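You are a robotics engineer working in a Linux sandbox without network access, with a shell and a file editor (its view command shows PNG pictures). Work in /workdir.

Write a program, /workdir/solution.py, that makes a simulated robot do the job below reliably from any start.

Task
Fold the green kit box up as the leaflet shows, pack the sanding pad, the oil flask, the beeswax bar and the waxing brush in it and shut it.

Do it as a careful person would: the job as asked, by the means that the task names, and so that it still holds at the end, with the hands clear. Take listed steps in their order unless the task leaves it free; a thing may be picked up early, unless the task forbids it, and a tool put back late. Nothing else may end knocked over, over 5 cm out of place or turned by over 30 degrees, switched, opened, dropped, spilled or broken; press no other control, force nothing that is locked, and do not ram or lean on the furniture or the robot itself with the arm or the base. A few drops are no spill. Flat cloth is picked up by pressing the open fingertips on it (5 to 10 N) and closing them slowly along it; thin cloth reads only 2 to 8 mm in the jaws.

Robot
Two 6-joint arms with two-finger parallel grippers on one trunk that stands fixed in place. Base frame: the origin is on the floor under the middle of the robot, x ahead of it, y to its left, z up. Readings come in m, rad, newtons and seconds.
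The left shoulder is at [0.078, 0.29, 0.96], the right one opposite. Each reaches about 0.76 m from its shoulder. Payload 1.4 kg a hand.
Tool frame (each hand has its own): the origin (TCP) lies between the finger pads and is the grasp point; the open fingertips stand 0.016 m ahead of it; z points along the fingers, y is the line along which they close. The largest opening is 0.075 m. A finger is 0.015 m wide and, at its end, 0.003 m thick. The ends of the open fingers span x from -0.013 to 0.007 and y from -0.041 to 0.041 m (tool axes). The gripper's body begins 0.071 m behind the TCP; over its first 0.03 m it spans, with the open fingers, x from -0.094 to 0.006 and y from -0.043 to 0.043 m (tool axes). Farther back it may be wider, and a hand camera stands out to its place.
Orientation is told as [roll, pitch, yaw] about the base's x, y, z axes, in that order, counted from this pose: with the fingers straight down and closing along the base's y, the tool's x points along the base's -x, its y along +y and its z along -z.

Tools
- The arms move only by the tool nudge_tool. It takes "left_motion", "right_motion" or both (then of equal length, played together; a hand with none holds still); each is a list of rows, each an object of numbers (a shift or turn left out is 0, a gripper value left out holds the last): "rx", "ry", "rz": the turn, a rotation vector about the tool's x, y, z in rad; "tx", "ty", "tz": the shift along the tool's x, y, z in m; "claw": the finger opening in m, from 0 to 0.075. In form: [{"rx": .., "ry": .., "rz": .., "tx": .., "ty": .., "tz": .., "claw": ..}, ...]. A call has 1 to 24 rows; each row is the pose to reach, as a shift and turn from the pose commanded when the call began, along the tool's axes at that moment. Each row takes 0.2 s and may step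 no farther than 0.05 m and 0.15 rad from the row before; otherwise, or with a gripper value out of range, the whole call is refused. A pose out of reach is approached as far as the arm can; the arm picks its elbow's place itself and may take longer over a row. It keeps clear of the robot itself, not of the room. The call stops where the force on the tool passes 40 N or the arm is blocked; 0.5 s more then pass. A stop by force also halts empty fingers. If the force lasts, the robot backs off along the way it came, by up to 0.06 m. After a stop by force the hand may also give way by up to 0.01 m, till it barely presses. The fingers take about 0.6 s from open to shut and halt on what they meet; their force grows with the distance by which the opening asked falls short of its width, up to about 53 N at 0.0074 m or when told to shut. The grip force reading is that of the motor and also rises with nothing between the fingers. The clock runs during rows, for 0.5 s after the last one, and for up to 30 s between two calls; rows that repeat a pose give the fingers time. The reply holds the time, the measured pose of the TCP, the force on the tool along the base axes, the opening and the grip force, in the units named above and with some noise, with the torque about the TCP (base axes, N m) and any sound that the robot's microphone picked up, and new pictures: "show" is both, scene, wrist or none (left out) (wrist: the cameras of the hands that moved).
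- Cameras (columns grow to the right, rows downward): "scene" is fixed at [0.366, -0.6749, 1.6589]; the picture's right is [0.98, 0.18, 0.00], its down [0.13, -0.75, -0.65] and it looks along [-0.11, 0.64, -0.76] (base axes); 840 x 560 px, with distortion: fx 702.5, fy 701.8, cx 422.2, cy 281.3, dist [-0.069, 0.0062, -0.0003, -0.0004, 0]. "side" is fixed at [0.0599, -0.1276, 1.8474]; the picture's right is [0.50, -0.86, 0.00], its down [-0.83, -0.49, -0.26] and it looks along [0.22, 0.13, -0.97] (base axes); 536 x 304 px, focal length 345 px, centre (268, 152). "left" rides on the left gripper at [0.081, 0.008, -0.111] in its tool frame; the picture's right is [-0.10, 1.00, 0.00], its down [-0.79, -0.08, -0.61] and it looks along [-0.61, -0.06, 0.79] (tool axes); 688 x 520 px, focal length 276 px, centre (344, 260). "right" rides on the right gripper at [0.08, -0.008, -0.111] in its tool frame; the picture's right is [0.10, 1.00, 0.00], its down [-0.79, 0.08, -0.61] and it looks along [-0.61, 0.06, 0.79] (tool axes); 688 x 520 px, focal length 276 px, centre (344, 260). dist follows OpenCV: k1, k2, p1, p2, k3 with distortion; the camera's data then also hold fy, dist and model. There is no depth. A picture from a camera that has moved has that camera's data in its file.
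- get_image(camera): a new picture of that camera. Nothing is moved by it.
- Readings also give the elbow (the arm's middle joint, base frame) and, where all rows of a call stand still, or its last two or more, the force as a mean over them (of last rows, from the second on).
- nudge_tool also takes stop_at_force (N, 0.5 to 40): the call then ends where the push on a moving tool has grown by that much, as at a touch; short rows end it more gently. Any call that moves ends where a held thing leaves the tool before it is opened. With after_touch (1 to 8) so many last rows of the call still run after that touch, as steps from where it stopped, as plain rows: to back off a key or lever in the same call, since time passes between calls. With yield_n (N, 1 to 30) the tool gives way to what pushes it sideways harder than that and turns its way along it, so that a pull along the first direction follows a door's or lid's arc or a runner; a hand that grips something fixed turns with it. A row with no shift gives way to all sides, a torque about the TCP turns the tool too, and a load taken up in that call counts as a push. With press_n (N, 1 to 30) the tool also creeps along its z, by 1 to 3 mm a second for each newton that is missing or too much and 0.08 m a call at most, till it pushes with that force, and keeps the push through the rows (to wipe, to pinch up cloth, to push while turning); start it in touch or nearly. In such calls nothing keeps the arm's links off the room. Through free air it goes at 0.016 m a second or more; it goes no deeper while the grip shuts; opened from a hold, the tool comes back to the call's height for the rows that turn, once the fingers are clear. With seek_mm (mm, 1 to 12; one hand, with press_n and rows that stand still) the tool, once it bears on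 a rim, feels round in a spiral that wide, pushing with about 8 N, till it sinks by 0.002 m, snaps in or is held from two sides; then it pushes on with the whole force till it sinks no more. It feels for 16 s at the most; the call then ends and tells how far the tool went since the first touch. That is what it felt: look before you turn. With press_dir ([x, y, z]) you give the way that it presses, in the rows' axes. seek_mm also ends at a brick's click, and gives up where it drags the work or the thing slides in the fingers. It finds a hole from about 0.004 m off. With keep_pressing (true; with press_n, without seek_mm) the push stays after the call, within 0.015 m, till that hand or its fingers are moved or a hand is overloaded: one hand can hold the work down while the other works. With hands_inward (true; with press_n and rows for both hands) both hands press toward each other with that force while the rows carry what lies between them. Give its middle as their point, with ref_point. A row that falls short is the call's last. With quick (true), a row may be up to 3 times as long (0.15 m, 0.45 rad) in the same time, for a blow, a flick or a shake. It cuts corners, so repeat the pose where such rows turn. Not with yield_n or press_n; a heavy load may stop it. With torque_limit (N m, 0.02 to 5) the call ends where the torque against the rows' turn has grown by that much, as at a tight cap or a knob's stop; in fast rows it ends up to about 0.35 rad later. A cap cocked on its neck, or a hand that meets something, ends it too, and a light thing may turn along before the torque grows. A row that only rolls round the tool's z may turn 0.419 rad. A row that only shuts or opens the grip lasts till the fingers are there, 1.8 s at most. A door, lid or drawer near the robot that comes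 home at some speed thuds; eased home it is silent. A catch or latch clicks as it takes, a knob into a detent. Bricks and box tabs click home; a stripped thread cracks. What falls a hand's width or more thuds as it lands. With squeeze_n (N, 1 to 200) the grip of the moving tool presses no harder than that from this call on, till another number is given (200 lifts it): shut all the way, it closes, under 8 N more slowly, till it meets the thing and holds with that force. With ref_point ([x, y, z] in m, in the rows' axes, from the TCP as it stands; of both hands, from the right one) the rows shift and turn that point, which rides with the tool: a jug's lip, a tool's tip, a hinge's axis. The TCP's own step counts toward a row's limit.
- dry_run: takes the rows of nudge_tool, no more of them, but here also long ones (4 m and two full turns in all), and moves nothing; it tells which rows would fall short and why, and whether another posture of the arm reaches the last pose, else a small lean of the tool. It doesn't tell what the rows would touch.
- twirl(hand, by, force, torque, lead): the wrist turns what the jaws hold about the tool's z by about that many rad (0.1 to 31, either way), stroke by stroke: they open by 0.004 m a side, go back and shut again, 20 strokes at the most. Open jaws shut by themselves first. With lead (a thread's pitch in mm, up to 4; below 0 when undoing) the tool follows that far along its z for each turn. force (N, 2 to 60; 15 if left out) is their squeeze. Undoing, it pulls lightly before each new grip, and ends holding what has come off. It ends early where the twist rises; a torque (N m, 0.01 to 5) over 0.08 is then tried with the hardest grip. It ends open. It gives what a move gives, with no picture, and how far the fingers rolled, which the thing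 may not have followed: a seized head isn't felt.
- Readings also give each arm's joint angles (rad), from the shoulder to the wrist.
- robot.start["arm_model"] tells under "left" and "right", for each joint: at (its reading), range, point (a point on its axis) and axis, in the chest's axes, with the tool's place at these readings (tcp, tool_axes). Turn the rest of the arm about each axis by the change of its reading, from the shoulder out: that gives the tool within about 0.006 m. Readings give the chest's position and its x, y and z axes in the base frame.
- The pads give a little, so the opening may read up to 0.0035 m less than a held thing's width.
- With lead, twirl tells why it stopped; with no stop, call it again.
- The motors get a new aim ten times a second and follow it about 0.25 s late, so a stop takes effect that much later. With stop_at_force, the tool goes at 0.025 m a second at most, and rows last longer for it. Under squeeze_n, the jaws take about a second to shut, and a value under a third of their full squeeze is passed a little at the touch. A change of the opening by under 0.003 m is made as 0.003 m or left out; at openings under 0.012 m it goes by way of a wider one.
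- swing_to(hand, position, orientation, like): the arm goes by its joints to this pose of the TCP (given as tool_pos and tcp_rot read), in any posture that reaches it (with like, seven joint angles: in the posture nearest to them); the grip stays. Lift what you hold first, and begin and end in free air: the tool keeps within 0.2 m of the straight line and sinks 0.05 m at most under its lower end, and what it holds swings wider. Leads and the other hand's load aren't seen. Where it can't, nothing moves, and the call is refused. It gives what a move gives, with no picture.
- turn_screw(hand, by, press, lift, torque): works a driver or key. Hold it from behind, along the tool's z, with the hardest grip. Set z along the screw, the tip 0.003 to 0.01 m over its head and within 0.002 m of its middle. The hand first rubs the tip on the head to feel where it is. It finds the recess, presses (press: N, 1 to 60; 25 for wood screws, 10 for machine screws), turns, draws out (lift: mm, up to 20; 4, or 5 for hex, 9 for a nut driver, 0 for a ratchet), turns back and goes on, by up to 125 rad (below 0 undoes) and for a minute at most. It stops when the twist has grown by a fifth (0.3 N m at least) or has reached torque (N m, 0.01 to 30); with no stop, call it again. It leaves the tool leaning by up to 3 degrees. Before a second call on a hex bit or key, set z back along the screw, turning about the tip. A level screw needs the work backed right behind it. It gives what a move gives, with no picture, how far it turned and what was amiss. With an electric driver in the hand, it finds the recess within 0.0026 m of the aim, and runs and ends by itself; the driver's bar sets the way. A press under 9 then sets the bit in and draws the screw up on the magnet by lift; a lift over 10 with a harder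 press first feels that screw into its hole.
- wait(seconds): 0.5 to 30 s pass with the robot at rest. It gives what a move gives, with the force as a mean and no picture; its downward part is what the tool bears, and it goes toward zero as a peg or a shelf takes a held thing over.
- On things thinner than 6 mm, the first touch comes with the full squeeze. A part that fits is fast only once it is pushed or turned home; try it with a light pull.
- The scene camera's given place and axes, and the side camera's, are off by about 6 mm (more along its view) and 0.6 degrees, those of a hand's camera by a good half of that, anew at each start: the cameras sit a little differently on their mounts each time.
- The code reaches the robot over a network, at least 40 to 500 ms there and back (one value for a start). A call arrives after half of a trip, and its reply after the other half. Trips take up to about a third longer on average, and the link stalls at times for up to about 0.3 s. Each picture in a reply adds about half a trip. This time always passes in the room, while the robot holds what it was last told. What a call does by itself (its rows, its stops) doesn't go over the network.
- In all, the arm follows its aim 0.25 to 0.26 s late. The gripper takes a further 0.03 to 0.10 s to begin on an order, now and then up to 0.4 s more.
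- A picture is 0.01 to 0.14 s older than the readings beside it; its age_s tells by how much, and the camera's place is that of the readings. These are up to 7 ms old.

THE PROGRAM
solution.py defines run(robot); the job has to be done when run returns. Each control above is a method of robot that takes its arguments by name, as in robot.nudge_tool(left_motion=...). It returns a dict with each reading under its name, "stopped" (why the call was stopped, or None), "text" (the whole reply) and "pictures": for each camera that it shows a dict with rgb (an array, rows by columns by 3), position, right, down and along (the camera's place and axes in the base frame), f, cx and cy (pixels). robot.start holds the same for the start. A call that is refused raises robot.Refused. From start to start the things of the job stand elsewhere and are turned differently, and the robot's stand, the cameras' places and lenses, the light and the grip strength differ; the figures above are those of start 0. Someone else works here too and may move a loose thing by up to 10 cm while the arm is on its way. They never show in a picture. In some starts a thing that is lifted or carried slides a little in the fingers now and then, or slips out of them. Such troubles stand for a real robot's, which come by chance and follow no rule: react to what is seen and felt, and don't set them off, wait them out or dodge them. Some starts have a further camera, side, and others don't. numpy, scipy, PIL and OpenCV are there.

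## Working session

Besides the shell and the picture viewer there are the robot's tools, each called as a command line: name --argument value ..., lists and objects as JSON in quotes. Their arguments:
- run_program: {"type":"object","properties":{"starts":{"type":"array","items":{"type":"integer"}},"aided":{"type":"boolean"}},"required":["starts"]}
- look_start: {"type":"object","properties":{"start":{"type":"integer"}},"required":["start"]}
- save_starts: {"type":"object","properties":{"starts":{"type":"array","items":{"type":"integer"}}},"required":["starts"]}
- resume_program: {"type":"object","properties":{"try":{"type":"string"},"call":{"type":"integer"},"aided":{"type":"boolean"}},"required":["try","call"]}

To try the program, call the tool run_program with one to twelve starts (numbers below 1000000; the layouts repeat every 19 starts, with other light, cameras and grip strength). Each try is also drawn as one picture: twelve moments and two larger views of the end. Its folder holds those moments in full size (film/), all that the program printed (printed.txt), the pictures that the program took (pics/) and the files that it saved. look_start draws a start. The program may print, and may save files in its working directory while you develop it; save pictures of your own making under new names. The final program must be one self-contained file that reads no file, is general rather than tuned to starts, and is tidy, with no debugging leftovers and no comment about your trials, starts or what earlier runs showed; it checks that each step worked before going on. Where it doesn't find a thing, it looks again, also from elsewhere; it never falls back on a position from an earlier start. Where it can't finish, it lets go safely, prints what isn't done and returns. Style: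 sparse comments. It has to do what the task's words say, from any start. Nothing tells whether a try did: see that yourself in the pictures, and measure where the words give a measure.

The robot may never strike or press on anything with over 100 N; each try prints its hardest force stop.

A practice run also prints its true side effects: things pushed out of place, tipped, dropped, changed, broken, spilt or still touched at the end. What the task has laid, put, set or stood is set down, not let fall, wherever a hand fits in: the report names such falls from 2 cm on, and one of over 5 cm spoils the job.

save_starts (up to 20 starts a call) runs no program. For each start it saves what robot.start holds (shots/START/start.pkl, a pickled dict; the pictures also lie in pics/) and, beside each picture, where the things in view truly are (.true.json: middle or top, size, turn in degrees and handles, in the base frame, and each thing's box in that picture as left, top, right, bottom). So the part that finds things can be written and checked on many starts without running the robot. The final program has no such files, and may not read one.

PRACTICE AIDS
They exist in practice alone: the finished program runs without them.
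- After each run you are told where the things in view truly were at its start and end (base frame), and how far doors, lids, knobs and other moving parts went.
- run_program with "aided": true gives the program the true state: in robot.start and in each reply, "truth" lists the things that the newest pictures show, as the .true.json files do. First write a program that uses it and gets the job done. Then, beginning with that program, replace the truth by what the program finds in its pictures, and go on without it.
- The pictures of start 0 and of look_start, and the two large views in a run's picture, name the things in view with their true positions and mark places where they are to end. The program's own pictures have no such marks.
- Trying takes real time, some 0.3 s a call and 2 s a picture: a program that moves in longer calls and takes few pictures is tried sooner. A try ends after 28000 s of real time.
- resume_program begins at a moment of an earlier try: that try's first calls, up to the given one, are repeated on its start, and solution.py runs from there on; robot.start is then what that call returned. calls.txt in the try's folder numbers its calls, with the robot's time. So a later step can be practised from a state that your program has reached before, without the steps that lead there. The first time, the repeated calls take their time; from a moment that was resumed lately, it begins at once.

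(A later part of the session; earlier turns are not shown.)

run_program --starts '[115,116,117,119,121,124,126,128,129,130,131,132]' --aided true

```text
start 115: the program ran to its end; ended at 1517 s after 849 calls; force stops 0; side effects: none; picture: runs/055_start115/film.png
truly, at the start (base frame, m): green kit box middle [0.389, 0.067, 0.741], turned -161.0 degrees; sanding pad middle [0.278, -0.318, 0.749], turned -23.0 degrees; green kit box inside top [0.389, 0.065, 0.743], turned -161.0 degrees; oil flask middle [0.539, -0.292, 0.749], turned -16.0 degrees; beeswax bar middle [0.702, -0.311, 0.749], turned 175.0 degrees; waxing brush middle [0.277, -0.243, 0.749], turned -13.0 degrees; green kit box right side middle [0.277, 0.029, 0.741], turned to -0.0 degrees (shut 90.0, open 0.0); green kit box right back ear middle [0.309, -0.066, 0.741], turned to 0.0 degrees (shut 90.0, open 0.0); green kit box right front ear middle [0.245, 0.124, 0.741], turned to -0.0 degrees (shut 90.0, open 0.0); green kit box back wall middle [0.421, -0.029, 0.741], turned to -0.0 degrees (shut 90.0, open 0.0); green kit box front wall middle [0.356, 0.162, 0.741], turned to -0.0 degrees (shut 90.0, open 0.0); green kit box wall top middle [0.347, 0.191, 0.741], turned to -0.0 degrees (shut 90.0, open 0.0); green kit box right lid wing middle [0.351, -0.156, 0.741], turned to 0.0 degrees (shut 90.0, open 0.0); green kit box inner wall middle [0.337, 0.219, 0.741], turned to -0.0 degrees (shut 90.0, open 0.0); green kit box lid middle [0.451, -0.119, 0.741], turned to 0.0 degrees (shut 90.0, open 0.0); green kit box left side middle [0.501, 0.105, 0.741], turned to -0.0 degrees (shut 90.0, open 0.0)
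truly, at the end (base frame, m): green kit box middle [0.401, 0.136, 0.741], turned 179.0 degrees; green kit box right lid wing middle [0.314, 0.133, 0.771], turned to 91.0 degrees (shut 90.0, open 0.0); green kit box right side middle [0.309, 0.138, 0.768], turned to 89.7 degrees (shut 90.0, open 0.0); green kit box lid middle [0.401, 0.129, 0.791], turned to 94.9 degrees (shut 90.0, open 0.0); green kit box back wall middle [0.4, 0.061, 0.768], turned to 87.8 degrees (shut 90.0, open 0.0); green kit box wall top middle [0.402, 0.207, 0.795], turned to 85.6 degrees (shut 90.0, open 0.0); green kit box lid flap middle [0.402, 0.199, 0.766], turned to 84.8 degrees (shut 90.0, open 0.0); green kit box inner wall middle [0.402, 0.203, 0.769], turned to 93.7 degrees (shut 90.0, open 0.0); green kit box front wall middle [0.402, 0.21, 0.768], turned to 89.5 degrees (shut 90.0, open 0.0); green kit box left side middle [0.493, 0.135, 0.768], turned to 89.7 degrees (shut 90.0, open 0.0); duster middle [0.377, 0.471, 0.759], its own corners [[0.352, 0.508, 0.741], [0.337, 0.419, 0.741], [0.408, 0.457, 0.741], [0.473, 0.507, 0.748]], 21% lying open; leaflet middle [0.692, 0.02, 0.873], turned -90.0 degrees
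truly, parts that move: green kit box right side turns from 90 (shut) to 0 (open) degrees: -0 at the start, -0 to 146.4 on the way, 89.7 at the end; green kit box right back ear turns from 90 (shut) to 0 (open) degrees: 0 at the start, -27.1 to 162.2 on the way, 89.7 at the end; green kit box right front ear turns from 90 (shut) to 0 (open) degrees: -0 at the start, -27.2 to 159.4 on the way, 89.6 at the end; green kit box back wall turns from 90 (shut) to 0 (open) degrees: -0 at the start, -1.7 to 90.5 on the way, 87.8 at the end; green kit box front wall turns from 90 (shut) to 0 (open) degrees: -0 at the start, -0.2 to 90.6 on the way, 89.5 at the end; green kit box wall top turns from 90 (shut) to 0 (open) degrees: -0 at the start, -0 to 89.6 on the way, 85.6 at the end; green kit box right lid wing turns from 90 (shut) to 0 (open) degrees: 0 at the start, 0 to 166.2 on the way, 91 at the end; green kit box inner wall turns from 90 (shut) to 0 (open) degrees: -0 at the start, -0.1 to 125.2 on the way, 93.7 at the end

start 116: the program ran to its end; ended at 895 s after 504 calls; force stops 0; side effects: none; picture: runs/055_start116/film.png
truly, at the start (base frame, m): green kit box middle [0.373, 0.142, 0.741], turned 163.0 degrees; sanding pad middle [0.223, -0.193, 0.749], turned -21.0 degrees; green kit box inside top [0.372, 0.141, 0.743], turned 163.0 degrees; oil flask middle [0.319, -0.263, 0.749], turned -15.0 degrees; beeswax bar middle [0.652, -0.262, 0.749], turned -147.0 degrees; waxing brush middle [0.446, -0.191, 0.749], turned -17.0 degrees; green kit box back wall middle [0.343, 0.046, 0.741], turned to -0.0 degrees (shut 90.0, open 0.0); green kit box right back ear middle [0.231, 0.081, 0.741], turned to 0.0 degrees (shut 90.0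, open 0.0); green kit box lid flap middle [0.288, -0.132, 0.741], turned to 0.0 degrees (shut 90.0, open 0.0); green kit box right side middle [0.26, 0.177, 0.741], turned to -0.0 degrees (shut 90.0, open 0.0); green kit box lid middle [0.315, -0.045, 0.741], turned to 0.0 degrees (shut 90.0, open 0.0); green kit box left back ear middle [0.456, 0.012, 0.741], turned to 0.0 degrees (shut 90.0, open 0.0); green kit box right lid wing middle [0.212, -0.017, 0.741], turned to 0.0 degrees (shut 90.0, open 0.0); green kit box left side middle [0.486, 0.108, 0.741], turned to -0.0 degrees (shut 90.0, open 0.0); green kit box front wall middle [0.402, 0.239, 0.741], turned to -0.0 degrees (shut 90.0, open 0.0); green kit box left lid wing middle [0.417, -0.08, 0.741], turned to 0.0 degrees (shut 90.0, open 0.0)
truly, at the end (base frame, m): green kit box middle [0.403, 0.159, 0.741], turned 179.0 degrees; sanding pad middle [0.223, -0.193, 0.749], turned -21.0 degrees; green kit box inside top [0.403, 0.157, 0.743], turned 179.0 degrees; oil flask middle [0.319, -0.263, 0.749], turned -15.0 degrees; beeswax bar middle [0.652, -0.262, 0.749], turned -147.0 degrees; waxing brush middle [0.446, -0.191, 0.749], turned -17.0 degrees; green kit box inner wall middle [0.404, 0.245, 0.804], turned to 74.9 degrees (shut 90.0, open 0.0); green kit box wall top middle [0.404, 0.266, 0.787], turned to 21.0 degrees (shut 90.0, open 0.0); green kit box front wall middle [0.404, 0.249, 0.763], turned to 52.6 degrees (shut 90.0, open 0.0); green kit box left front ear middle [0.471, 0.232, 0.772], turned to 84.0 degrees (shut 90.0, open 0.0); green kit box right front ear middle [0.337, 0.233, 0.772], turned to 85.8 degrees (shut 90.0, open 0.0); green kit box left side middle [0.499, 0.158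, 0.768], turned to 80.9 degrees (shut 90.0, open 0.0); green kit box right side middle [0.307, 0.16, 0.768], turned to 80.7 degrees (shut 90.0, open 0.0); green kit box back wall middle [0.402, 0.058, 0.742], turned to 0.0 degrees (shut 90.0, open 0.0); green kit box left back ear middle [0.498, 0.058, 0.768], turned to -0.6 degrees (shut 90.0, open 0.0); green kit box right back ear middle [0.305, 0.06, 0.768], turned to -0.8 degrees (shut 90.0, open 0.0)
truly, parts that move: green kit box back wall turns from 90 (shut) to 0 (open) degrees: -0 at the start, -0 to 0.3 on the way, 0 at the end; green kit box right back ear turns from 90 (shut) to 0 (open) degrees: 0 at the start, -7 to 0.3 on the way, -0.8 at the end; green kit box lid flap turns from 90 (shut) to 0 (open) degrees: 0 at the start, 0 to 0 on the way, 0 at the end; green kit box right side turns from 90 (shut) to 0 (open) degrees: -0 at the start, -0 to 138.1 on the way, 80.7 at the end; green kit box lid turns from 90 (shut) to 0 (open) degrees: 0 at the start, -0.3 to 0 on the way, -0 at the end; green kit box left back ear turns from 90 (shut) to 0 (open) degrees: 0 at the start, -13.3 to 0.1 on the way, -0.6 at the end; green kit box right lid wing turns from 90 (shut) to 0 (open) degrees: 0 at the start, 0 to 0.1 on the way, 0.1 at the end; green kit box left side turns from 90 (shut) to 0 (open) degrees: -0 at the start, -0 to 141.1 on the way, 80.9 at the end
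TROUBLE could not fold the front wall

start 117: the program ran to its end; ended at 797 s after 514 calls; force stops 0; side effects: none; picture: runs/055_start117/film.png
truly, at the start (base frame, m): green kit box middle [0.442, 0.1, 0.741], turned 171.0 degrees; sanding pad middle [0.408, -0.318, 0.749], turned -165.0 degrees; green kit box inside top [0.442, 0.098, 0.743], turned 171.0 degrees; oil flask middle [0.565, -0.262, 0.749], turned -95.0 degrees; beeswax bar middle [0.713, -0.293, 0.749], turned -4.0 degrees; waxing brush middle [0.376, -0.245, 0.749], turned -156.0 degrees; green kit box right back ear middle [0.309, 0.021, 0.741], turned to 0.0 degrees (shut 90.0, open 0.0); green kit box right side middle [0.325, 0.119, 0.741], turned to -0.0 degrees (shut 90.0, open 0.0); green kit box lid flap middle [0.395, -0.183, 0.741], turned to 0.0 degrees (shut 90.0, open 0.0); green kit box right lid wing middle [0.304, -0.079, 0.741], turned to 0.0 degrees (shut 90.0, open 0.0); green kit box back wall middle [0.426, 0.001, 0.741], turned to -0.0 degrees (shut 90.0, open 0.0); green kit box lid middle [0.41, -0.094, 0.741], turned to 0.0 degrees (shut 90.0, open 0.0); green kit box right front ear middle [0.342, 0.218, 0.741], turned to -0.0 degrees (shut 90.0, open 0.0); green kit box left lid wing middle [0.515, -0.114, 0.741], turned to 0.0 degrees (shut 90.0, open 0.0); green kit box front wall middle [0.459, 0.199, 0.741], turned to -0.0 degrees (shut 90.0, open 0.0); green kit box wall top middle [0.463, 0.229, 0.741], turned to -0.0 degrees (shut 90.0, open 0.0)
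truly, at the end (base frame, m): green kit box middle [0.425, 0.105, 0.741], turned -179.0 degrees; sanding pad middle [0.408, -0.318, 0.749], turned -165.0 degrees; green kit box inside top [0.425, 0.104, 0.743], turned -179.0 degrees; oil flask middle [0.565, -0.262, 0.749], turned -95.0 degrees; beeswax bar middle [0.713, -0.293, 0.749], turned -4.0 degrees; waxing brush middle [0.376, -0.245, 0.749], turned -156.0 degrees; green kit box inner wall middle [0.423, 0.216, 0.787], turned to 16.0 degrees (shut 90.0, open 0.0); green kit box wall top middle [0.423, 0.229, 0.761], turned to 85.2 degrees (shut 90.0, open 0.0); green kit box left front ear middle [0.492, 0.18, 0.773], turned to 85.4 degrees (shut 90.0, open 0.0); green kit box front wall middle [0.424, 0.205, 0.75], turned to 17.9 degrees (shut 90.0, open 0.0); green kit box right front ear middle [0.348, 0.178, 0.778], turned to 84.0 degrees (shut 90.0, open 0.0); green kit box left side middle [0.522, 0.107, 0.768], turned to 78.2 degrees (shut 90.0, open 0.0); green kit box right side middle [0.323, 0.104, 0.766], turned to 65.0 degrees (shut 90.0, open 0.0); green kit box back wall middle [0.427, 0.005, 0.742], turned to 0.0 degrees (shut 90.0, open 0.0); green kit box left back ear middle [0.528, 0.008, 0.767], turned to -6.9 degrees (shut 90.0, open 0.0); green kit box right back ear middle [0.321, 0.004, 0.764], turned to -7.6 degrees (shut 90.0, open 0.0)
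truly, parts that move: green kit box right back ear turns from 90 (shut) to 0 (open) degrees: 0 at the start, -23.2 to 0.1 on the way, -7.6 at the end; green kit box right side turns from 90 (shut) to 0 (open) degrees: -0 at the start, -0 to 145 on the way, 65 at the end; green kit box lid flap turns from 90 (shut) to 0 (open) degrees: 0 at the start, 0 to 0 on the way, 0 at the end; green kit box right lid wing turns from 90 (shut) to 0 (open) degrees: 0 at the start, 0 to 0 on the way, -0 at the end; green kit box back wall turns from 90 (shut) to 0 (open) degrees: -0 at the start, -0.5 to 0.5 on the way, 0 at the end; green kit box lid turns from 90 (shut) to 0 (open) degrees: 0 at the start, -0.3 to 0.1 on the way, -0.1 at the end; green kit box right front ear turns from 90 (shut) to 0 (open) degrees: -0 at the start, -23.3 to 161.9 on the way, 84 at the end; green kit box left lid wing turns from 90 (shut) to 0 (open) degrees: 0 at the start, 0 to 0 on the way, 0 at the end
TROUBLE could not fold the front wall

start 119: the program ran to its end; ended at 1330 s after 902 calls; force stops 0; side effects: none; picture: runs/055_start119/film.png
truly, at the start (base frame, m): green kit box middle [0.353, 0.142, 0.741], turned -154.0 degrees; sanding pad middle [0.322, -0.219, 0.749], turned -75.0 degrees; green kit box inside top [0.353, 0.14, 0.743], turned -154.0 degrees; oil flask middle [0.504, -0.224, 0.749], turned 3.0 degrees; beeswax bar middle [0.629, -0.2, 0.749], turned 66.0 degrees; waxing brush middle [0.276, -0.141, 0.749], turned -10.0 degrees; green kit box right lid wing middle [0.345, -0.084, 0.741], turned to 0.0 degrees (shut 90.0, open 0.0); green kit box lid flap middle [0.479, -0.116, 0.741], turned to 0.0 degrees (shut 90.0, open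 0.0); green kit box right side middle [0.247, 0.09, 0.741], turned to -0.0 degrees (shut 90.0, open 0.0); green kit box lid middle [0.439, -0.034, 0.741], turned to -0.0 degrees (shut 90.0, open 0.0); green kit box right back ear middle [0.291, 0.0, 0.741], turned to 0.0 degrees (shut 90.0, open 0.0); green kit box right front ear middle [0.203, 0.18, 0.741], turned to -0.0 degrees (shut 90.0, open 0.0); green kit box front wall middle [0.308, 0.232, 0.741], turned to -0.0 degrees (shut 90.0, open 0.0); green kit box back wall middle [0.397, 0.052, 0.741], turned to -0.0 degrees (shut 90.0, open 0.0); green kit box wall top middle [0.295, 0.259, 0.741], turned to -0.0 degrees (shut 90.0, open 0.0); green kit box inner wall middle [0.282, 0.286, 0.741], turned to -0.0 degrees (shut 90.0, open 0.0)
truly, at the end (base frame, m): green kit box inside top [0.414, 0.143, 0.743], turned -180.0 degrees; green kit box right lid wing middle [0.327, 0.139, 0.771], turned to 88.1 degrees (shut 90.0, open 0.0); green kit box right side middle [0.323, 0.144, 0.768], turned to 89.7 degrees (shut 90.0, open 0.0); green kit box lid middle [0.414, 0.138, 0.791], turned to 94.9 degrees (shut 90.0, open 0.0); green kit box back wall middle [0.415, 0.07, 0.768], turned to 87.8 degrees (shut 90.0, open 0.0); green kit box wall top middle [0.414, 0.216, 0.795], turned to 82.8 degrees (shut 90.0, open 0.0); green kit box lid flap middle [0.414, 0.207, 0.766], turned to 84.8 degrees (shut 90.0, open 0.0); green kit box inner wall middle [0.414, 0.212, 0.769], turned to 96.4 degrees (shut 90.0, open 0.0); green kit box front wall middle [0.414, 0.219, 0.768], turned to 89.5 degrees (shut 90.0, open 0.0); green kit box left side middle [0.506, 0.145, 0.768], turned to 89.7 degrees (shut 90.0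, open 0.0); leaflet middle [0.688, 0.134, 0.873], turned -92.0 degrees
truly, parts that move: green kit box right lid wing turns from 90 (shut) to 0 (open) degrees: 0 at the start, 0 to 163.8 on the way, 88.1 at the end; green kit box lid flap turns from 90 (shut) to 0 (open) degrees: 0 at the start, 0 to 119 on the way, 84.8 at the end; green kit box right side turns from 90 (shut) to 0 (open) degrees: -0 at the start, -0 to 143 on the way, 89.7 at the end; green kit box lid turns from 90 (shut) to 0 (open) degrees: -0 at the start, -0.9 to 95 on the way, 94.9 at the end; green kit box right back ear turns from 90 (shut) to 0 (open) degrees: 0 at the start, -17.5 to 162.6 on the way, 89.7 at the end; green kit box right front ear turns from 90 (shut) to 0 (open) degrees: -0 at the start, -17.6 to 160.6 on the way, 89.6 at the end; green kit box front wall turns from 90 (shut) to 0 (open) degrees: -0 at the start, -0.1 to 90.5 on the way, 89.5 at the end; green kit box back wall turns from 90 (shut) to 0 (open) degrees: -0 at the start, -1.4 to 90.5 on the way, 87.8 at the end

start 121: the program ran to its end; ended at 1381 s after 925 calls; force stops 1, the hardest at 40 N; side effects: none; picture: runs/055_start121/film.png
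truly, at the start (base frame, m): green kit box middle [0.386, 0.179, 0.741], turned 151.0 degrees; sanding pad middle [0.377, -0.147, 0.749], turned 83.0 degrees; green kit box inside top [0.385, 0.178, 0.743], turned 151.0 degrees; oil flask middle [0.529, -0.164, 0.749], turned -71.0 degrees; beeswax bar middle [0.598, -0.224, 0.749], turned 81.0 degrees; waxing brush middle [0.298, -0.181, 0.749], turned 121.0 degrees; green kit box back wall middle [0.338, 0.091, 0.741], turned to -0.0 degrees (shut 90.0, open 0.0); green kit box right back ear middle [0.235, 0.149, 0.741], turned to 0.0 degrees (shut 90.0, open 0.0); green kit box lid middle [0.291, 0.007, 0.741], turned to -0.0 degrees (shut 90.0, open 0.0); green kit box right side middle [0.283, 0.236, 0.741], turned to 0.0 degrees (shut 90.0, open 0.0); green kit box right lid wing middle [0.196, 0.056, 0.741], turned to 0.0 degrees (shut 90.0, open 0.0); green kit box left back ear middle [0.441, 0.035, 0.741], turned to 0.0 degrees (shut 90.0, open 0.0); green kit box lid flap middle [0.247, -0.072, 0.741], turned to 0.0 degrees (shut 90.0, open 0.0); green kit box left side middle [0.49, 0.122, 0.741], turned to -0.0 degrees (shut 90.0, open 0.0); green kit box left lid wing middle [0.384, -0.047, 0.741], turned to 0.0 degrees (shut 90.0, open 0.0); green kit box front wall middle [0.435, 0.267, 0.741], turned to -0.0 degrees (shut 90.0, open 0.0)
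truly, at the end (base frame, m): green kit box middle [0.407, 0.159, 0.741], turned -179.0 degrees; green kit box right lid wing middle [0.32, 0.154, 0.774], turned to 89.5 degrees (shut 90.0, open 0.0); green kit box right side middle [0.316, 0.158, 0.768], turned to 89.7 degrees (shut 90.0, open 0.0); green kit box lid middle [0.407, 0.152, 0.794], turned to 92.5 degrees (shut 90.0, open 0.0); green kit box back wall middle [0.408, 0.084, 0.768], turned to 87.6 degrees (shut 90.0, open 0.0); green kit box wall top middle [0.407, 0.23, 0.795], turned to 84.2 degrees (shut 90.0, open 0.0); green kit box lid flap middle [0.407, 0.222, 0.772], turned to 87.3 degrees (shut 90.0, open 0.0); green kit box inner wall middle [0.407, 0.226, 0.769], turned to 95.0 degrees (shut 90.0, open 0.0); green kit box front wall middle [0.406, 0.233, 0.768], turned to 89.5 degrees (shut 90.0, open 0.0); green kit box left side middle [0.499, 0.16, 0.768], turned to 89.7 degrees (shut 90.0, open 0.0); leaflet middle [0.691, 0.068, 0.873], turned -90.0 degrees; duster middle [0.377, 0.521, 0.759], its own corners [[0.352, 0.558, 0.741], [0.337, 0.469, 0.741], [0.408, 0.507, 0.741], [0.473, 0.557, 0.748]], 21% lying open
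truly, parts that move: green kit box back wall turns from 90 (shut) to 0 (open) degrees: -0 at the start, -1 to 90.5 on the way, 87.6 at the end; green kit box right back ear turns from 90 (shut) to 0 (open) degrees: 0 at the start, -14.4 to 161.6 on the way, 89.5 at the end; green kit box lid turns from 90 (shut) to 0 (open) degrees: -0 at the start, -1.5 to 92.5 on the way, 92.5 at the end; green kit box right side turns from 90 (shut) to 0 (open) degrees: 0 at the start, 0 to 141.7 on the way, 89.7 at the end; green kit box right lid wing turns from 90 (shut) to 0 (open) degrees: 0 at the start, 0 to 169.8 on the way, 89.5 at the end; green kit box left back ear turns from 90 (shut) to 0 (open) degrees: 0 at the start, -16.9 to 158.8 on the way, 89.5 at the end; green kit box lid flap turns from 90 (shut) to 0 (open) degrees: 0 at the start, -6.5 to 125.6 on the way, 87.3 at the end; green kit box left side turns from 90 (shut) to 0 (open) degrees: -0 at the start, -0 to 142.5 on the way, 89.7 at the end

start 124: the program ran to its end; ended at 831 s after 498 calls; force stops 2, the hardest at 40 N; side effects: none; picture: runs/055_start124/film.png
truly, at the start (base frame, m): green kit box middle [0.452, 0.103, 0.741], turned 163.0 degrees; sanding pad middle [0.745, -0.289, 0.749], turned 90.0 degrees; green kit box inside top [0.452, 0.102, 0.743], turned 163.0 degrees; oil flask middle [0.515, -0.231, 0.749], turned 73.0 degrees; beeswax bar middle [0.407, -0.293, 0.749], turned -66.0 degrees; waxing brush middle [0.59, -0.304, 0.749], turned 106.0 degrees; green kit box lid flap middle [0.366, -0.171, 0.741], turned to 0.0 degrees (shut 90.0, open 0.0); green kit box right back ear middle [0.31, 0.043, 0.741], turned to 0.0 degrees (shut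 90.0, open 0.0); green kit box right lid wing middle [0.29, -0.055, 0.741], turned to 0.0 degrees (shut 90.0, open 0.0); green kit box right side middle [0.34, 0.139, 0.741], turned to -0.0 degrees (shut 90.0, open 0.0); green kit box back wall middle [0.422, 0.007, 0.741], turned to -0.0 degrees (shut 90.0, open 0.0); green kit box lid middle [0.393, -0.084, 0.741], turned to 0.0 degrees (shut 90.0, open 0.0); green kit box left lid wing middle [0.495, -0.119, 0.741], turned to 0.0 degrees (shut 90.0, open 0.0); green kit box right front ear middle [0.37, 0.234, 0.741], turned to -0.0 degrees (shut 90.0, open 0.0); green kit box front wall middle [0.483, 0.2, 0.741], turned to -0.0 degrees (shut 90.0, open 0.0); green kit box left back ear middle [0.535, -0.027, 0.741], turned to 0.0 degrees (shut 90.0, open 0.0)
truly, at the end (base frame, m): green kit box middle [0.421, 0.103, 0.741], turned -179.0 degrees; sanding pad middle [0.745, -0.289, 0.749], turned 90.0 degrees; green kit box inside top [0.421, 0.101, 0.743], turned -179.0 degrees; oil flask middle [0.515, -0.231, 0.749], turned 73.0 degrees; beeswax bar middle [0.407, -0.293, 0.749], turned -66.0 degrees; waxing brush middle [0.59, -0.304, 0.749], turned 106.0 degrees; green kit box wall top middle [0.42, 0.174, 0.794], turned to 92.3 degrees (shut 90.0, open 0.0); green kit box inner wall middle [0.42, 0.17, 0.768], turned to 86.9 degrees (shut 90.0, open 0.0); green kit box front wall middle [0.42, 0.177, 0.768], turned to 89.5 degrees (shut 90.0, open 0.0); green kit box right side middle [0.329, 0.101, 0.768], turned to 89.6 degrees (shut 90.0, open 0.0); green kit box right back ear middle [0.325, 0.002, 0.768], turned to -10.5 degrees (shut 90.0, open 0.0); green kit box left side middle [0.512, 0.104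, 0.768], turned to 89.6 degrees (shut 90.0, open 0.0); green kit box back wall middle [0.422, 0.002, 0.742], turned to 0.0 degrees (shut 90.0, open 0.0); green kit box left back ear middle [0.519, 0.005, 0.768], turned to -10.1 degrees (shut 90.0, open 0.0); green kit box lid middle [0.424, -0.093, 0.742], turned to -0.0 degrees (shut 90.0, open 0.0); green kit box right lid wing middle [0.317, -0.098, 0.742], turned to 0.1 degrees (shut 90.0, open 0.0)
truly, parts that move: green kit box lid flap turns from 90 (shut) to 0 (open) degrees: 0 at the start, 0 to 0 on the way, 0 at the end; green kit box right back ear turns from 90 (shut) to 0 (open) degrees: 0 at the start, -28.2 to 0.1 on the way, -10.5 at the end; green kit box right lid wing turns from 90 (shut) to 0 (open) degrees: 0 at the start, 0 to 0.2 on the way, 0.1 at the end; green kit box right side turns from 90 (shut) to 0 (open) degrees: -0 at the start, -0 to 147.2 on the way, 89.6 at the end; green kit box back wall turns from 90 (shut) to 0 (open) degrees: -0 at the start, -0.8 to 1.1 on the way, 0 at the end; green kit box lid turns from 90 (shut) to 0 (open) degrees: 0 at the start, -0.2 to 0.1 on the way, -0 at the end; green kit box left lid wing turns from 90 (shut) to 0 (open) degrees: 0 at the start, 0 to 0 on the way, 0 at the end; green kit box right front ear turns from 90 (shut) to 0 (open) degrees: -0 at the start, -28.3 to 160.6 on the way, 89.6 at the end
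TROUBLE could not fold the front wall

start 126: the program ran to its end; ended at 1331 s after 792 calls; force stops 0; side effects: none; picture: runs/055_start126/film.png
truly, at the start (base frame, m): green kit box middle [0.417, 0.144, 0.741], turned 175.0 degrees; sanding pad middle [0.405, -0.269, 0.749], turned 57.0 degrees; green kit box inside top [0.417, 0.142, 0.743], turned 175.0 degrees; oil flask middle [0.307, -0.324, 0.749], turned 175.0 degrees; beeswax bar middle [0.564, -0.27, 0.749], turned 62.0 degrees; waxing brush middle [0.255, -0.159, 0.749], turned -23.0 degrees; green kit box right back ear middle [0.291, 0.055, 0.741], turned to 0.0 degrees (shut 90.0, open 0.0); green kit box right side middle [0.3, 0.155, 0.741], turned to -0.0 degrees (shut 90.0, open 0.0); green kit box back wall middle [0.408, 0.044, 0.741], turned to -0.0 degrees (shut 90.0, open 0.0); green kit box right lid wing middle [0.292, -0.045, 0.741], turned to 0.0 degrees (shut 90.0, open 0.0); green kit box lid middle [0.399, -0.052, 0.741], turned to 0.0 degrees (shut 90.0, open 0.0); green kit box right front ear middle [0.309, 0.254, 0.741], turned to -0.0 degrees (shut 90.0, open 0.0); green kit box front wall middle [0.427, 0.244, 0.741], turned to -0.0 degrees (shut 90.0, open 0.0); green kit box left back ear middle [0.526, 0.033, 0.741], turned to 0.0 degrees (shut 90.0, open 0.0); green kit box left side middle [0.535, 0.133, 0.741], turned to -0.0 degrees (shut 90.0, open 0.0); green kit box lid flap middle [0.391, -0.142, 0.741], turned to 0.0 degrees (shut 90.0, open 0.0)
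truly, at the end (base frame, m): green kit box middle [0.426, 0.149, 0.741], turned 178.0 degrees; green kit box inside top [0.426, 0.147, 0.743], turned 178.0 degrees; green kit box right lid wing middle [0.339, 0.147, 0.771], turned to 90.2 degrees (shut 90.0, open 0.0); green kit box right side middle [0.335, 0.152, 0.768], turned to 89.7 degrees (shut 90.0, open 0.0); green kit box lid middle [0.426, 0.142, 0.791], turned to 95.0 degrees (shut 90.0, open 0.0); green kit box back wall middle [0.423, 0.074, 0.768], turned to 87.8 degrees (shut 90.0, open 0.0); green kit box wall top middle [0.429, 0.22, 0.795], turned to 86.6 degrees (shut 90.0, open 0.0); green kit box lid flap middle [0.429, 0.211, 0.766], turned to 84.8 degrees (shut 90.0, open 0.0); green kit box inner wall middle [0.429, 0.216, 0.769], turned to 92.6 degrees (shut 90.0, open 0.0); green kit box front wall middle [0.429, 0.223, 0.768], turned to 89.5 degrees (shut 90.0, open 0.0); green kit box left side middle [0.518, 0.145, 0.768], turned to 89.7 degrees (shut 90.0, open 0.0); leaflet middle [0.688, 0.058, 0.873], turned -92.0 degrees; duster middle [0.377, 0.471, 0.759], its own corners [[0.352, 0.508, 0.741], [0.337, 0.419, 0.741], [0.408, 0.457, 0.741], [0.473, 0.507, 0.748]], 21% lying open
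truly, parts that move: green kit box right back ear turns from 90 (shut) to 0 (open) degrees: 0 at the start, -19.1 to 162.8 on the way, 89.7 at the end; green kit box right side turns from 90 (shut) to 0 (open) degrees: -0 at the start, -0 to 143.9 on the way, 89.7 at the end; green kit box back wall turns from 90 (shut) to 0 (open) degrees: -0 at the start, -1 to 90.5 on the way, 87.8 at the end; green kit box right lid wing turns from 90 (shut) to 0 (open) degrees: 0 at the start, 0 to 166.3 on the way, 90.2 at the end; green kit box lid turns from 90 (shut) to 0 (open) degrees: 0 at the start, -0.3 to 95 on the way, 95 at the end; green kit box right front ear turns from 90 (shut) to 0 (open) degrees: -0 at the start, -19.1 to 160.7 on the way, 89.6 at the end; green kit box front wall turns from 90 (shut) to 0 (open) degrees: -0 at the start, -0.1 to 90.6 on the way, 89.5 at the end; green kit box left back ear turns from 90 (shut) to 0 (open) degrees: 0 at the start, -23.7 to 157.5 on the way, 90 at the end

start 128: the program ran to its end; ended at 1292 s after 828 calls; force stops 0; side effects: none; picture: runs/055_start128/film.png
truly, at the start (base frame, m): green kit box middle [0.389, 0.133, 0.741], turned -178.0 degrees; sanding pad middle [0.551, -0.244, 0.749], turned -70.0 degrees; green kit box inside top [0.39, 0.132, 0.743], turned -178.0 degrees; oil flask middle [0.466, -0.258, 0.749], turned -137.0 degrees; beeswax bar middle [0.347, -0.259, 0.749], turned -166.0 degrees; waxing brush middle [0.252, -0.252, 0.749], turned -46.0 degrees; green kit box lid flap middle [0.401, -0.154, 0.741], turned to 0.0 degrees (shut 90.0, open 0.0); green kit box right back ear middle [0.276, 0.028, 0.741], turned to 0.0 degrees (shut 90.0,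 open 0.0); green kit box right side middle [0.271, 0.128, 0.741], turned to -0.0 degrees (shut 90.0, open 0.0); green kit box back wall middle [0.394, 0.033, 0.741], turned to -0.0 degrees (shut 90.0, open 0.0); green kit box right lid wing middle [0.291, -0.071, 0.741], turned to 0.0 degrees (shut 90.0, open 0.0); green kit box right front ear middle [0.267, 0.228, 0.741], turned to -0.0 degrees (shut 90.0, open 0.0); green kit box lid middle [0.398, -0.063, 0.741], turned to 0.0 degrees (shut 90.0, open 0.0); green kit box front wall middle [0.385, 0.234, 0.741], turned to -0.0 degrees (shut 90.0, open 0.0); green kit box left lid wing middle [0.505, -0.062, 0.741], turned to 0.0 degrees (shut 90.0, open 0.0); green kit box wall top middle [0.384, 0.264, 0.741], turned to -0.0 degrees (shut 90.0, open 0.0)
truly, at the end (base frame, m): green kit box middle [0.396, 0.129, 0.741], turned -177.0 degrees; green kit box lid middle [0.396, 0.122, 0.792], turned to 93.9 degrees (shut 90.0, open 0.0); green kit box right lid wing middle [0.309, 0.121, 0.772], turned to 89.9 degrees (shut 90.0, open 0.0); green kit box wall top middle [0.393, 0.2, 0.795], turned to 84.8 degrees (shut 90.0, open 0.0); green kit box right side middle [0.305, 0.125, 0.768], turned to 89.7 degrees (shut 90.0, open 0.0); green kit box lid flap middle [0.393, 0.192, 0.768], turned to 85.9 degrees (shut 90.0, open 0.0); green kit box inner wall middle [0.393, 0.197, 0.769], turned to 94.4 degrees (shut 90.0, open 0.0); green kit box back wall middle [0.4, 0.054, 0.768], turned to 87.7 degrees (shut 90.0, open 0.0); green kit box front wall middle [0.393, 0.204, 0.768], turned to 89.5 degrees (shut 90.0, open 0.0); green kit box left lid wing middle [0.483, 0.129, 0.772], turned to 89.6 degrees (shut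 90.0, open 0.0); green kit box left side middle [0.488, 0.134, 0.768], turned to 89.7 degrees (shut 90.0, open 0.0); leaflet middle [0.695, 0.04, 0.873], turned -89.0 degrees; duster middle [0.377, 0.471, 0.759], its own corners [[0.352, 0.508, 0.741], [0.337, 0.419, 0.741], [0.408, 0.457, 0.741], [0.473, 0.507, 0.748]], 21% lying open; tray middle [0.58, 0.47, 0.754], turned -90.0 degrees
truly, parts that move: green kit box lid flap turns from 90 (shut) to 0 (open) degrees: 0 at the start, -4.8 to 121.7 on the way, 85.9 at the end; green kit box right back ear turns from 90 (shut) to 0 (open) degrees: 0 at the start, -19.1 to 162.8 on the way, 89.5 at the end; green kit box right side turns from 90 (shut) to 0 (open) degrees: -0 at the start, -0 to 143.5 on the way, 89.7 at the end; green kit box back wall turns from 90 (shut) to 0 (open) degrees: -0 at the start, -1.7 to 90.5 on the way, 87.7 at the end; green kit box right lid wing turns from 90 (shut) to 0 (open) degrees: 0 at the start, 0 to 168.6 on the way, 89.9 at the end; green kit box right front ear turns from 90 (shut) to 0 (open) degrees: -0 at the start, -19.1 to 160.9 on the way, 89.6 at the end; green kit box lid turns from 90 (shut) to 0 (open) degrees: 0 at the start, -0.2 to 94.3 on the way, 93.9 at the end; green kit box front wall turns from 90 (shut) to 0 (open) degrees: -0 at the start, -0.2 to 90.5 on the way, 89.5 at the end

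start 129: the program ran to its end; ended at 1710 s after 949 calls; force stops 2, the hardest at 40 N; side effects: none; picture: runs/055_start129/film.png
truly, at the start (base frame, m): green kit box middle [0.437, 0.067, 0.741], turned 166.0 degrees; sanding pad middle [0.413, -0.312, 0.749], turned 79.0 degrees; green kit box inside top [0.437, 0.066, 0.743], turned 166.0 degrees; oil flask middle [0.683, -0.333, 0.749], turned 162.0 degrees; beeswax bar middle [0.541, -0.334, 0.749], turned 72.0 degrees; waxing brush middle [0.314, -0.339, 0.749], turned -85.0 degrees; green kit box right back ear middle [0.298, -0.001, 0.741], turned to 0.0 degrees (shut 90.0, open 0.0); green kit box right lid wing middle [0.285, -0.1, 0.741], turned to 0.0 degrees (shut 90.0, open 0.0); green kit box right side middle [0.322, 0.096, 0.741], turned to 0.0 degrees (shut 90.0, open 0.0); green kit box lid flap middle [0.368, -0.211, 0.741], turned to 0.0 degrees (shut 90.0, open 0.0); green kit box back wall middle [0.413, -0.031, 0.741], turned to -0.0 degrees (shut 90.0, open 0.0); green kit box lid middle [0.39, -0.123, 0.741], turned to -0.0 degrees (shut 90.0, open 0.0); green kit box right front ear middle [0.347, 0.193, 0.741], turned to -0.0 degrees (shut 90.0, open 0.0); green kit box left lid wing middle [0.493, -0.152, 0.741], turned to 0.0 degrees (shut 90.0, open 0.0); green kit box front wall middle [0.461, 0.165, 0.741], turned to -0.0 degrees (shut 90.0, open 0.0); green kit box left back ear middle [0.527, -0.058, 0.741], turned to 0.0 degrees (shut 90.0, open 0.0)
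truly, at the end (base frame, m): green kit box middle [0.413, 0.133, 0.741], turned -179.0 degrees; sanding pad middle [0.371, 0.155, 0.752], turned 179.0 degrees; green kit box right lid wing middle [0.325, 0.128, 0.778], turned to 88.5 degrees (shut 90.0, open 0.0); green kit box right side middle [0.321, 0.131, 0.768], turned to 89.2 degrees (shut 90.0, open 0.0); green kit box lid middle [0.413, 0.125, 0.798], turned to 89.5 degrees (shut 90.0, open 0.0); green kit box back wall middle [0.414, 0.058, 0.768], turned to 87.4 degrees (shut 90.0, open 0.0); green kit box wall top middle [0.411, 0.204, 0.795], turned to 84.2 degrees (shut 90.0, open 0.0); green kit box lid flap middle [0.411, 0.195, 0.78], turned to 89.7 degrees (shut 90.0, open 0.0); green kit box inner wall middle [0.411, 0.2, 0.769], turned to 94.9 degrees (shut 90.0, open 0.0); green kit box front wall middle [0.411, 0.207, 0.768], turned to 89.5 degrees (shut 90.0, open 0.0); green kit box left side middle [0.505, 0.135, 0.768], turned to 89.2 degrees (shut 90.0, open 0.0); duster middle [0.427, 0.421, 0.759], its own corners [[0.402, 0.458, 0.741], [0.387, 0.369, 0.741], [0.458, 0.407, 0.741], [0.523, 0.457, 0.748]], 21% lying open
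truly, parts that move: green kit box right back ear turns from 90 (shut) to 0 (open) degrees: 0 at the start, -31.8 to 162.5 on the way, 89.4 at the end; green kit box right lid wing turns from 90 (shut) to 0 (open) degrees: 0 at the start, 0 to 166.1 on the way, 88.5 at the end; green kit box right side turns from 90 (shut) to 0 (open) degrees: 0 at the start, 0 to 148.1 on the way, 89.2 at the end; green kit box lid flap turns from 90 (shut) to 0 (open) degrees: 0 at the start, -10 to 123.1 on the way, 89.7 at the end; green kit box back wall turns from 90 (shut) to 0 (open) degrees: -0 at the start, -0.4 to 90.5 on the way, 87.4 at the end; green kit box lid turns from 90 (shut) to 0 (open) degrees: -0 at the start, -0.9 to 89.7 on the way, 89.5 at the end; green kit box right front ear turns from 90 (shut) to 0 (open) degrees: -0 at the start, -31.9 to 159.8 on the way, 89.6 at the end; green kit box left lid wing turns from 90 (shut) to 0 (open) degrees: 0 at the start, 0 to 161.5 on the way, 87.9 at the end

start 130: the program ran to its end; ended at 1966 s after 1347 calls; force stops 1, the hardest at 40 N; side effects: none; picture: runs/055_start130/film.png
truly, at the start (base frame, m): green kit box middle [0.344, 0.096, 0.741], turned 163.0 degrees; sanding pad middle [0.392, -0.228, 0.749], turned 89.0 degrees; green kit box inside top [0.344, 0.095, 0.743], turned 163.0 degrees; oil flask middle [0.488, -0.267, 0.749], turned -106.0 degrees; beeswax bar middle [0.492, -0.154, 0.749], turned 177.0 degrees; waxing brush middle [0.274, -0.25, 0.749], turned -110.0 degrees; green kit box back wall middle [0.315, 0.0, 0.741], turned to -0.0 degrees (shut 90.0, open 0.0); green kit box right back ear middle [0.202, 0.035, 0.741], turned to 0.0 degrees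 (shut 90.0, open 0.0); green kit box right side middle [0.231, 0.131, 0.741], turned to -0.0 degrees (shut 90.0, open 0.0); green kit box lid middle [0.287, -0.091, 0.741], turned to -0.0 degrees (shut 90.0, open 0.0); green kit box right lid wing middle [0.184, -0.063, 0.741], turned to 0.0 degrees (shut 90.0, open 0.0); green kit box left back ear middle [0.428, -0.034, 0.741], turned to 0.0 degrees (shut 90.0, open 0.0); green kit box front wall middle [0.374, 0.193, 0.741], turned to -0.0 degrees (shut 90.0, open 0.0); green kit box left side middle [0.457, 0.062, 0.741], turned to -0.0 degrees (shut 90.0, open 0.0); green kit box right front ear middle [0.261, 0.226, 0.741], turned to -0.0 degrees (shut 90.0, open 0.0); green kit box left lid wing middle [0.389, -0.126, 0.741], turned to 0.0 degrees (shut 90.0, open 0.0)
truly, at the end (base frame, m): green kit box middle [0.389, 0.174, 0.741], turned 179.0 degrees; sanding pad middle [0.431, 0.146, 0.752], turned -3.0 degrees; green kit box inside top [0.389, 0.172, 0.743], turned 179.0 degrees; oil flask middle [0.429, 0.193, 0.752], turned -4.0 degrees; beeswax bar middle [0.343, 0.142, 0.752], turned -178.0 degrees; waxing brush middle [0.343, 0.193, 0.752], turned -178.0 degrees; green kit box right lid wing middle [0.301, 0.108, 0.846], turned to 88.0 degrees (shut 90.0, open 0.0); green kit box right side middle [0.297, 0.174, 0.768], turned to 89.3 degrees (shut 90.0, open 0.0); green kit box wall top middle [0.39, 0.245, 0.795], turned to 84.2 degrees (shut 90.0, open 0.0); green kit box lid flap middle [0.389, 0.115, 0.936], turned to 1.4 degrees (shut 90.0, open 0.0); green kit box inner wall middle [0.39, 0.241, 0.769], turned to 95.0 degrees (shut 90.0, open 0.0); green kit box front wall middle [0.39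, 0.248, 0.768], turned to 89.5 degrees (shut 90.0, open 0.0); green kit box lid middle [0.388, 0.087, 0.849], turned to 55.2 degrees (shut 90.0, open 0.0); green kit box right back ear middle [0.326, 0.102, 0.768], turned to 86.8 degrees (shut 90.0, open 0.0); green kit box back wall middle [0.388, 0.083, 0.763], turned to 52.0 degrees (shut 90.0, open 0.0); green kit box left lid wing middle [0.476, 0.107, 0.846], turned to 88.7 degrees (shut 90.0, open 0.0)
truly, parts that move: green kit box back wall turns from 90 (shut) to 0 (open) degrees: -0 at the start, -1.5 to 90.5 on the way, 52 at the end; green kit box right back ear turns from 90 (shut) to 0 (open) degrees: 0 at the start, -10.1 to 162.5 on the way, 86.8 at the end; green kit box right side turns from 90 (shut) to 0 (open) degrees: -0 at the start, -0 to 139.3 on the way, 89.3 at the end; green kit box lid turns from 90 (shut) to 0 (open) degrees: -0 at the start, -0.6 to 91.9 on the way, 55.2 at the end; green kit box right lid wing turns from 90 (shut) to 0 (open) degrees: 0 at the start, 0 to 166.1 on the way, 88 at the end; green kit box left back ear turns from 90 (shut) to 0 (open) degrees: 0 at the start, -20.3 to 157.8 on the way, 86.9 at the end; green kit box front wall turns from 90 (shut) to 0 (open) degrees: -0 at the start, -0.1 to 90.7 on the way, 89.5 at the end; green kit box left side turns from 90 (shut) to 0 (open) degrees: -0 at the start, -0 to 143.9 on the way, 89.3 at the end
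TROUBLE could not shut the lid

start 131: the program ran to its end; ended at 1246 s after 797 calls; force stops 1, the hardest at 40 N; side effects: none; picture: runs/055_start131/film.png
truly, at the start (base frame, m): green kit box middle [0.462, 0.049, 0.741], turned -7.0 degrees; sanding pad middle [0.49, -0.223, 0.749], turned 42.0 degrees; green kit box inside top [0.462, 0.051, 0.743], turned -7.0 degrees; oil flask middle [0.62, -0.249, 0.749], turned 171.0 degrees; beeswax bar middle [0.394, -0.246, 0.749], turned -167.0 degrees; waxing brush middle [0.358, -0.162, 0.749], turned 48.0 degrees; green kit box left side middle [0.345, 0.063, 0.741], turned to -0.0 degrees (shut 90.0, open 0.0); green kit box left front ear middle [0.333, -0.036, 0.741], turned to -0.0 degrees (shut 90.0, open 0.0); green kit box left back ear middle [0.357, 0.163, 0.741], turned to 0.0 degrees (shut 90.0, open 0.0); green kit box inner wall middle [0.443, -0.11, 0.741], turned to -0.0 degrees (shut 90.0, open 0.0); green kit box wall top middle [0.446, -0.081, 0.741], turned to -0.0 degrees (shut 90.0, open 0.0); green kit box front wall middle [0.45, -0.051, 0.741], turned to -0.0 degrees (shut 90.0, open 0.0); green kit box back wall middle [0.474, 0.149, 0.741], turned to -0.0 degrees (shut 90.0, open 0.0); green kit box left lid wing middle [0.38, 0.26, 0.741], turned to 0.0 degrees (shut 90.0, open 0.0); green kit box right front ear middle [0.567, -0.064, 0.741], turned to -0.0 degrees (shut 90.0, open 0.0); green kit box lid middle [0.486, 0.244, 0.741], turned to 0.0 degrees (shut 90.0, open 0.0)
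truly, at the end (base frame, m): green kit box left lid wing middle [0.324, -0.129, 0.773], turned to 90.5 degrees (shut 90.0, open 0.0); green kit box left side middle [0.319, -0.133, 0.768], turned to 89.7 degrees (shut 90.0, open 0.0); green kit box lid middle [0.411, -0.127, 0.793], turned to 93.2 degrees (shut 90.0, open 0.0); green kit box back wall middle [0.412, -0.059, 0.768], turned to 87.7 degrees (shut 90.0, open 0.0); green kit box wall top middle [0.41, -0.205, 0.795], turned to 82.3 degrees (shut 90.0, open 0.0); green kit box lid flap middle [0.41, -0.197, 0.77], turned to 86.6 degrees (shut 90.0, open 0.0); green kit box inner wall middle [0.41, -0.201, 0.769], turned to 96.9 degrees (shut 90.0, open 0.0); green kit box front wall middle [0.41, -0.208, 0.768], turned to 89.5 degrees (shut 90.0, open 0.0); duster middle [0.477, 0.521, 0.759], its own corners [[0.452, 0.558, 0.741], [0.437, 0.469, 0.741], [0.508, 0.507, 0.741], [0.573, 0.557, 0.748]], 21% lying open; green kit box right side middle [0.503, -0.135, 0.768], turned to 89.7 degrees (shut 90.0, open 0.0); tray middle [0.68, 0.52, 0.754], turned -90.0 degrees
truly, parts that move: green kit box left side turns from 90 (shut) to 0 (open) degrees: -0 at the start, -0 to 147.8 on the way, 89.7 at the end; green kit box left front ear turns from 90 (shut) to 0 (open) degrees: -0 at the start, -30.2 to 161 on the way, 89.6 at the end; green kit box left back ear turns from 90 (shut) to 0 (open) degrees: 0 at the start, -30.2 to 162.6 on the way, 89.5 at the end; green kit box inner wall turns from 90 (shut) to 0 (open) degrees: -0 at the start, -0.2 to 125.1 on the way, 96.9 at the end; green kit box wall top turns from 90 (shut) to 0 (open) degrees: -0 at the start, -0 to 87.3 on the way, 82.3 at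 the end; green kit box front wall turns from 90 (shut) to 0 (open) degrees: -0 at the start, -0.1 to 91.4 on the way, 89.5 at the end; green kit box back wall turns from 90 (shut) to 0 (open) degrees: -0 at the start, -1.6 to 90.5 on the way, 87.7 at the end; green kit box left lid wing turns from 90 (shut) to 0 (open) degrees: 0 at the start, 0 to 167.5 on the way, 90.5 at the end

start 132: the program ran to its end; ended at 1360 s after 865 calls; force stops 0; side effects: none; picture: runs/055_start132/film.png
truly, at the start (base frame, m): green kit box middle [0.353, 0.135, 0.741], turned -164.0 degrees; sanding pad middle [0.382, -0.239, 0.749], turned 23.0 degrees; green kit box inside top [0.354, 0.134, 0.743], turned -164.0 degrees; oil flask middle [0.61, -0.293, 0.749], turned -24.0 degrees; beeswax bar middle [0.48, -0.213, 0.749], turned 20.0 degrees; waxing brush middle [0.276, -0.253, 0.749], turned -136.0 degrees; green kit box right back ear middle [0.268, 0.006, 0.742], turned to 0.0 degrees (shut 90.0, open 0.0); green kit box right side middle [0.24, 0.102, 0.741], turned to 0.0 degrees (shut 90.0, open 0.0); green kit box back wall middle [0.382, 0.039, 0.741], turned to -0.0 degrees (shut 90.0, open 0.0); green kit box right lid wing middle [0.307, -0.086, 0.741], turned to 0.0 degrees (shut 90.0, open 0.0); green kit box right front ear middle [0.212, 0.198, 0.741], turned to 0.0 degrees (shut 90.0, open 0.0); green kit box lid middle [0.409, -0.053, 0.741], turned to -0.0 degrees (shut 90.0, open 0.0); green kit box front wall middle [0.325, 0.232, 0.741], turned to -0.0 degrees (shut 90.0, open 0.0); green kit box lid flap middle [0.435, -0.14, 0.741], turned to 0.0 degrees (shut 90.0, open 0.0); green kit box wall top middle [0.316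, 0.261, 0.741], turned to 0.0 degrees (shut 90.0, open 0.0); green kit box left back ear middle [0.495, 0.073, 0.742], turned to 0.0 degrees (shut 90.0, open 0.0)
truly, at the end (base frame, m): green kit box middle [0.376, 0.148, 0.741], turned 180.0 degrees; green kit box inside top [0.376, 0.146, 0.743], turned 180.0 degrees; green kit box wall top middle [0.376, 0.219, 0.795], turned to 85.5 degrees (shut 90.0, open 0.0); green kit box right lid wing middle [0.29, 0.144, 0.772], turned to 93.1 degrees (shut 90.0, open 0.0); green kit box right side middle [0.284, 0.148, 0.768], turned to 89.7 degrees (shut 90.0, open 0.0); green kit box inner wall middle [0.376, 0.215, 0.769], turned to 93.7 degrees (shut 90.0, open 0.0); green kit box front wall middle [0.376, 0.222, 0.768], turned to 89.5 degrees (shut 90.0, open 0.0); green kit box lid flap middle [0.376, 0.211, 0.767], turned to 85.3 degrees (shut 90.0, open 0.0); green kit box lid middle [0.376, 0.141, 0.792], turned to 94.5 degrees (shut 90.0, open 0.0); green kit box back wall middle [0.376, 0.073, 0.768], turned to 87.8 degrees (shut 90.0, open 0.0); green kit box left lid wing middle [0.464, 0.143, 0.772], turned to 88.1 degrees (shut 90.0, open 0.0); green kit box left side middle [0.468, 0.148, 0.768], turned to 89.7 degrees (shut 90.0, open 0.0); duster middle [0.327, 0.471, 0.759], its own corners [[0.302, 0.508, 0.741], [0.287, 0.419, 0.741], [0.358, 0.457, 0.741], [0.423, 0.507, 0.748]], 21% lying open; tray middle [0.53, 0.47, 0.754], turned -90.0 degrees; leaflet middle [0.643, 0.02, 0.873], turned -90.0 degrees
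truly, parts that move: green kit box right back ear turns from 90 (shut) to 0 (open) degrees: 0 at the start, -32 to 159.1 on the way, 89.5 at the end; green kit box right side turns from 90 (shut) to 0 (open) degrees: 0 at the start, 0 to 148.3 on the way, 89.7 at the end; green kit box back wall turns from 90 (shut) to 0 (open) degrees: -0 at the start, -0.8 to 90.5 on the way, 87.8 at the end; green kit box right lid wing turns from 90 (shut) to 0 (open) degrees: 0 at the start, 0 to 172 on the way, 93.1 at the end; green kit box right front ear turns from 90 (shut) to 0 (open) degrees: 0 at the start, -32.1 to 160.2 on the way, 89.6 at the end; green kit box lid turns from 90 (shut) to 0 (open) degrees: -0 at the start, -0.3 to 94.6 on the way, 94.5 at the end; green kit box front wall turns from 90 (shut) to 0 (open) degrees: -0 at the start, -0.1 to 90.6 on the way, 89.5 at the end; green kit box lid flap turns from 90 (shut) to 0 (open) degrees: 0 at the start, -10 to 122.7 on the way, 85.3 at the end
```

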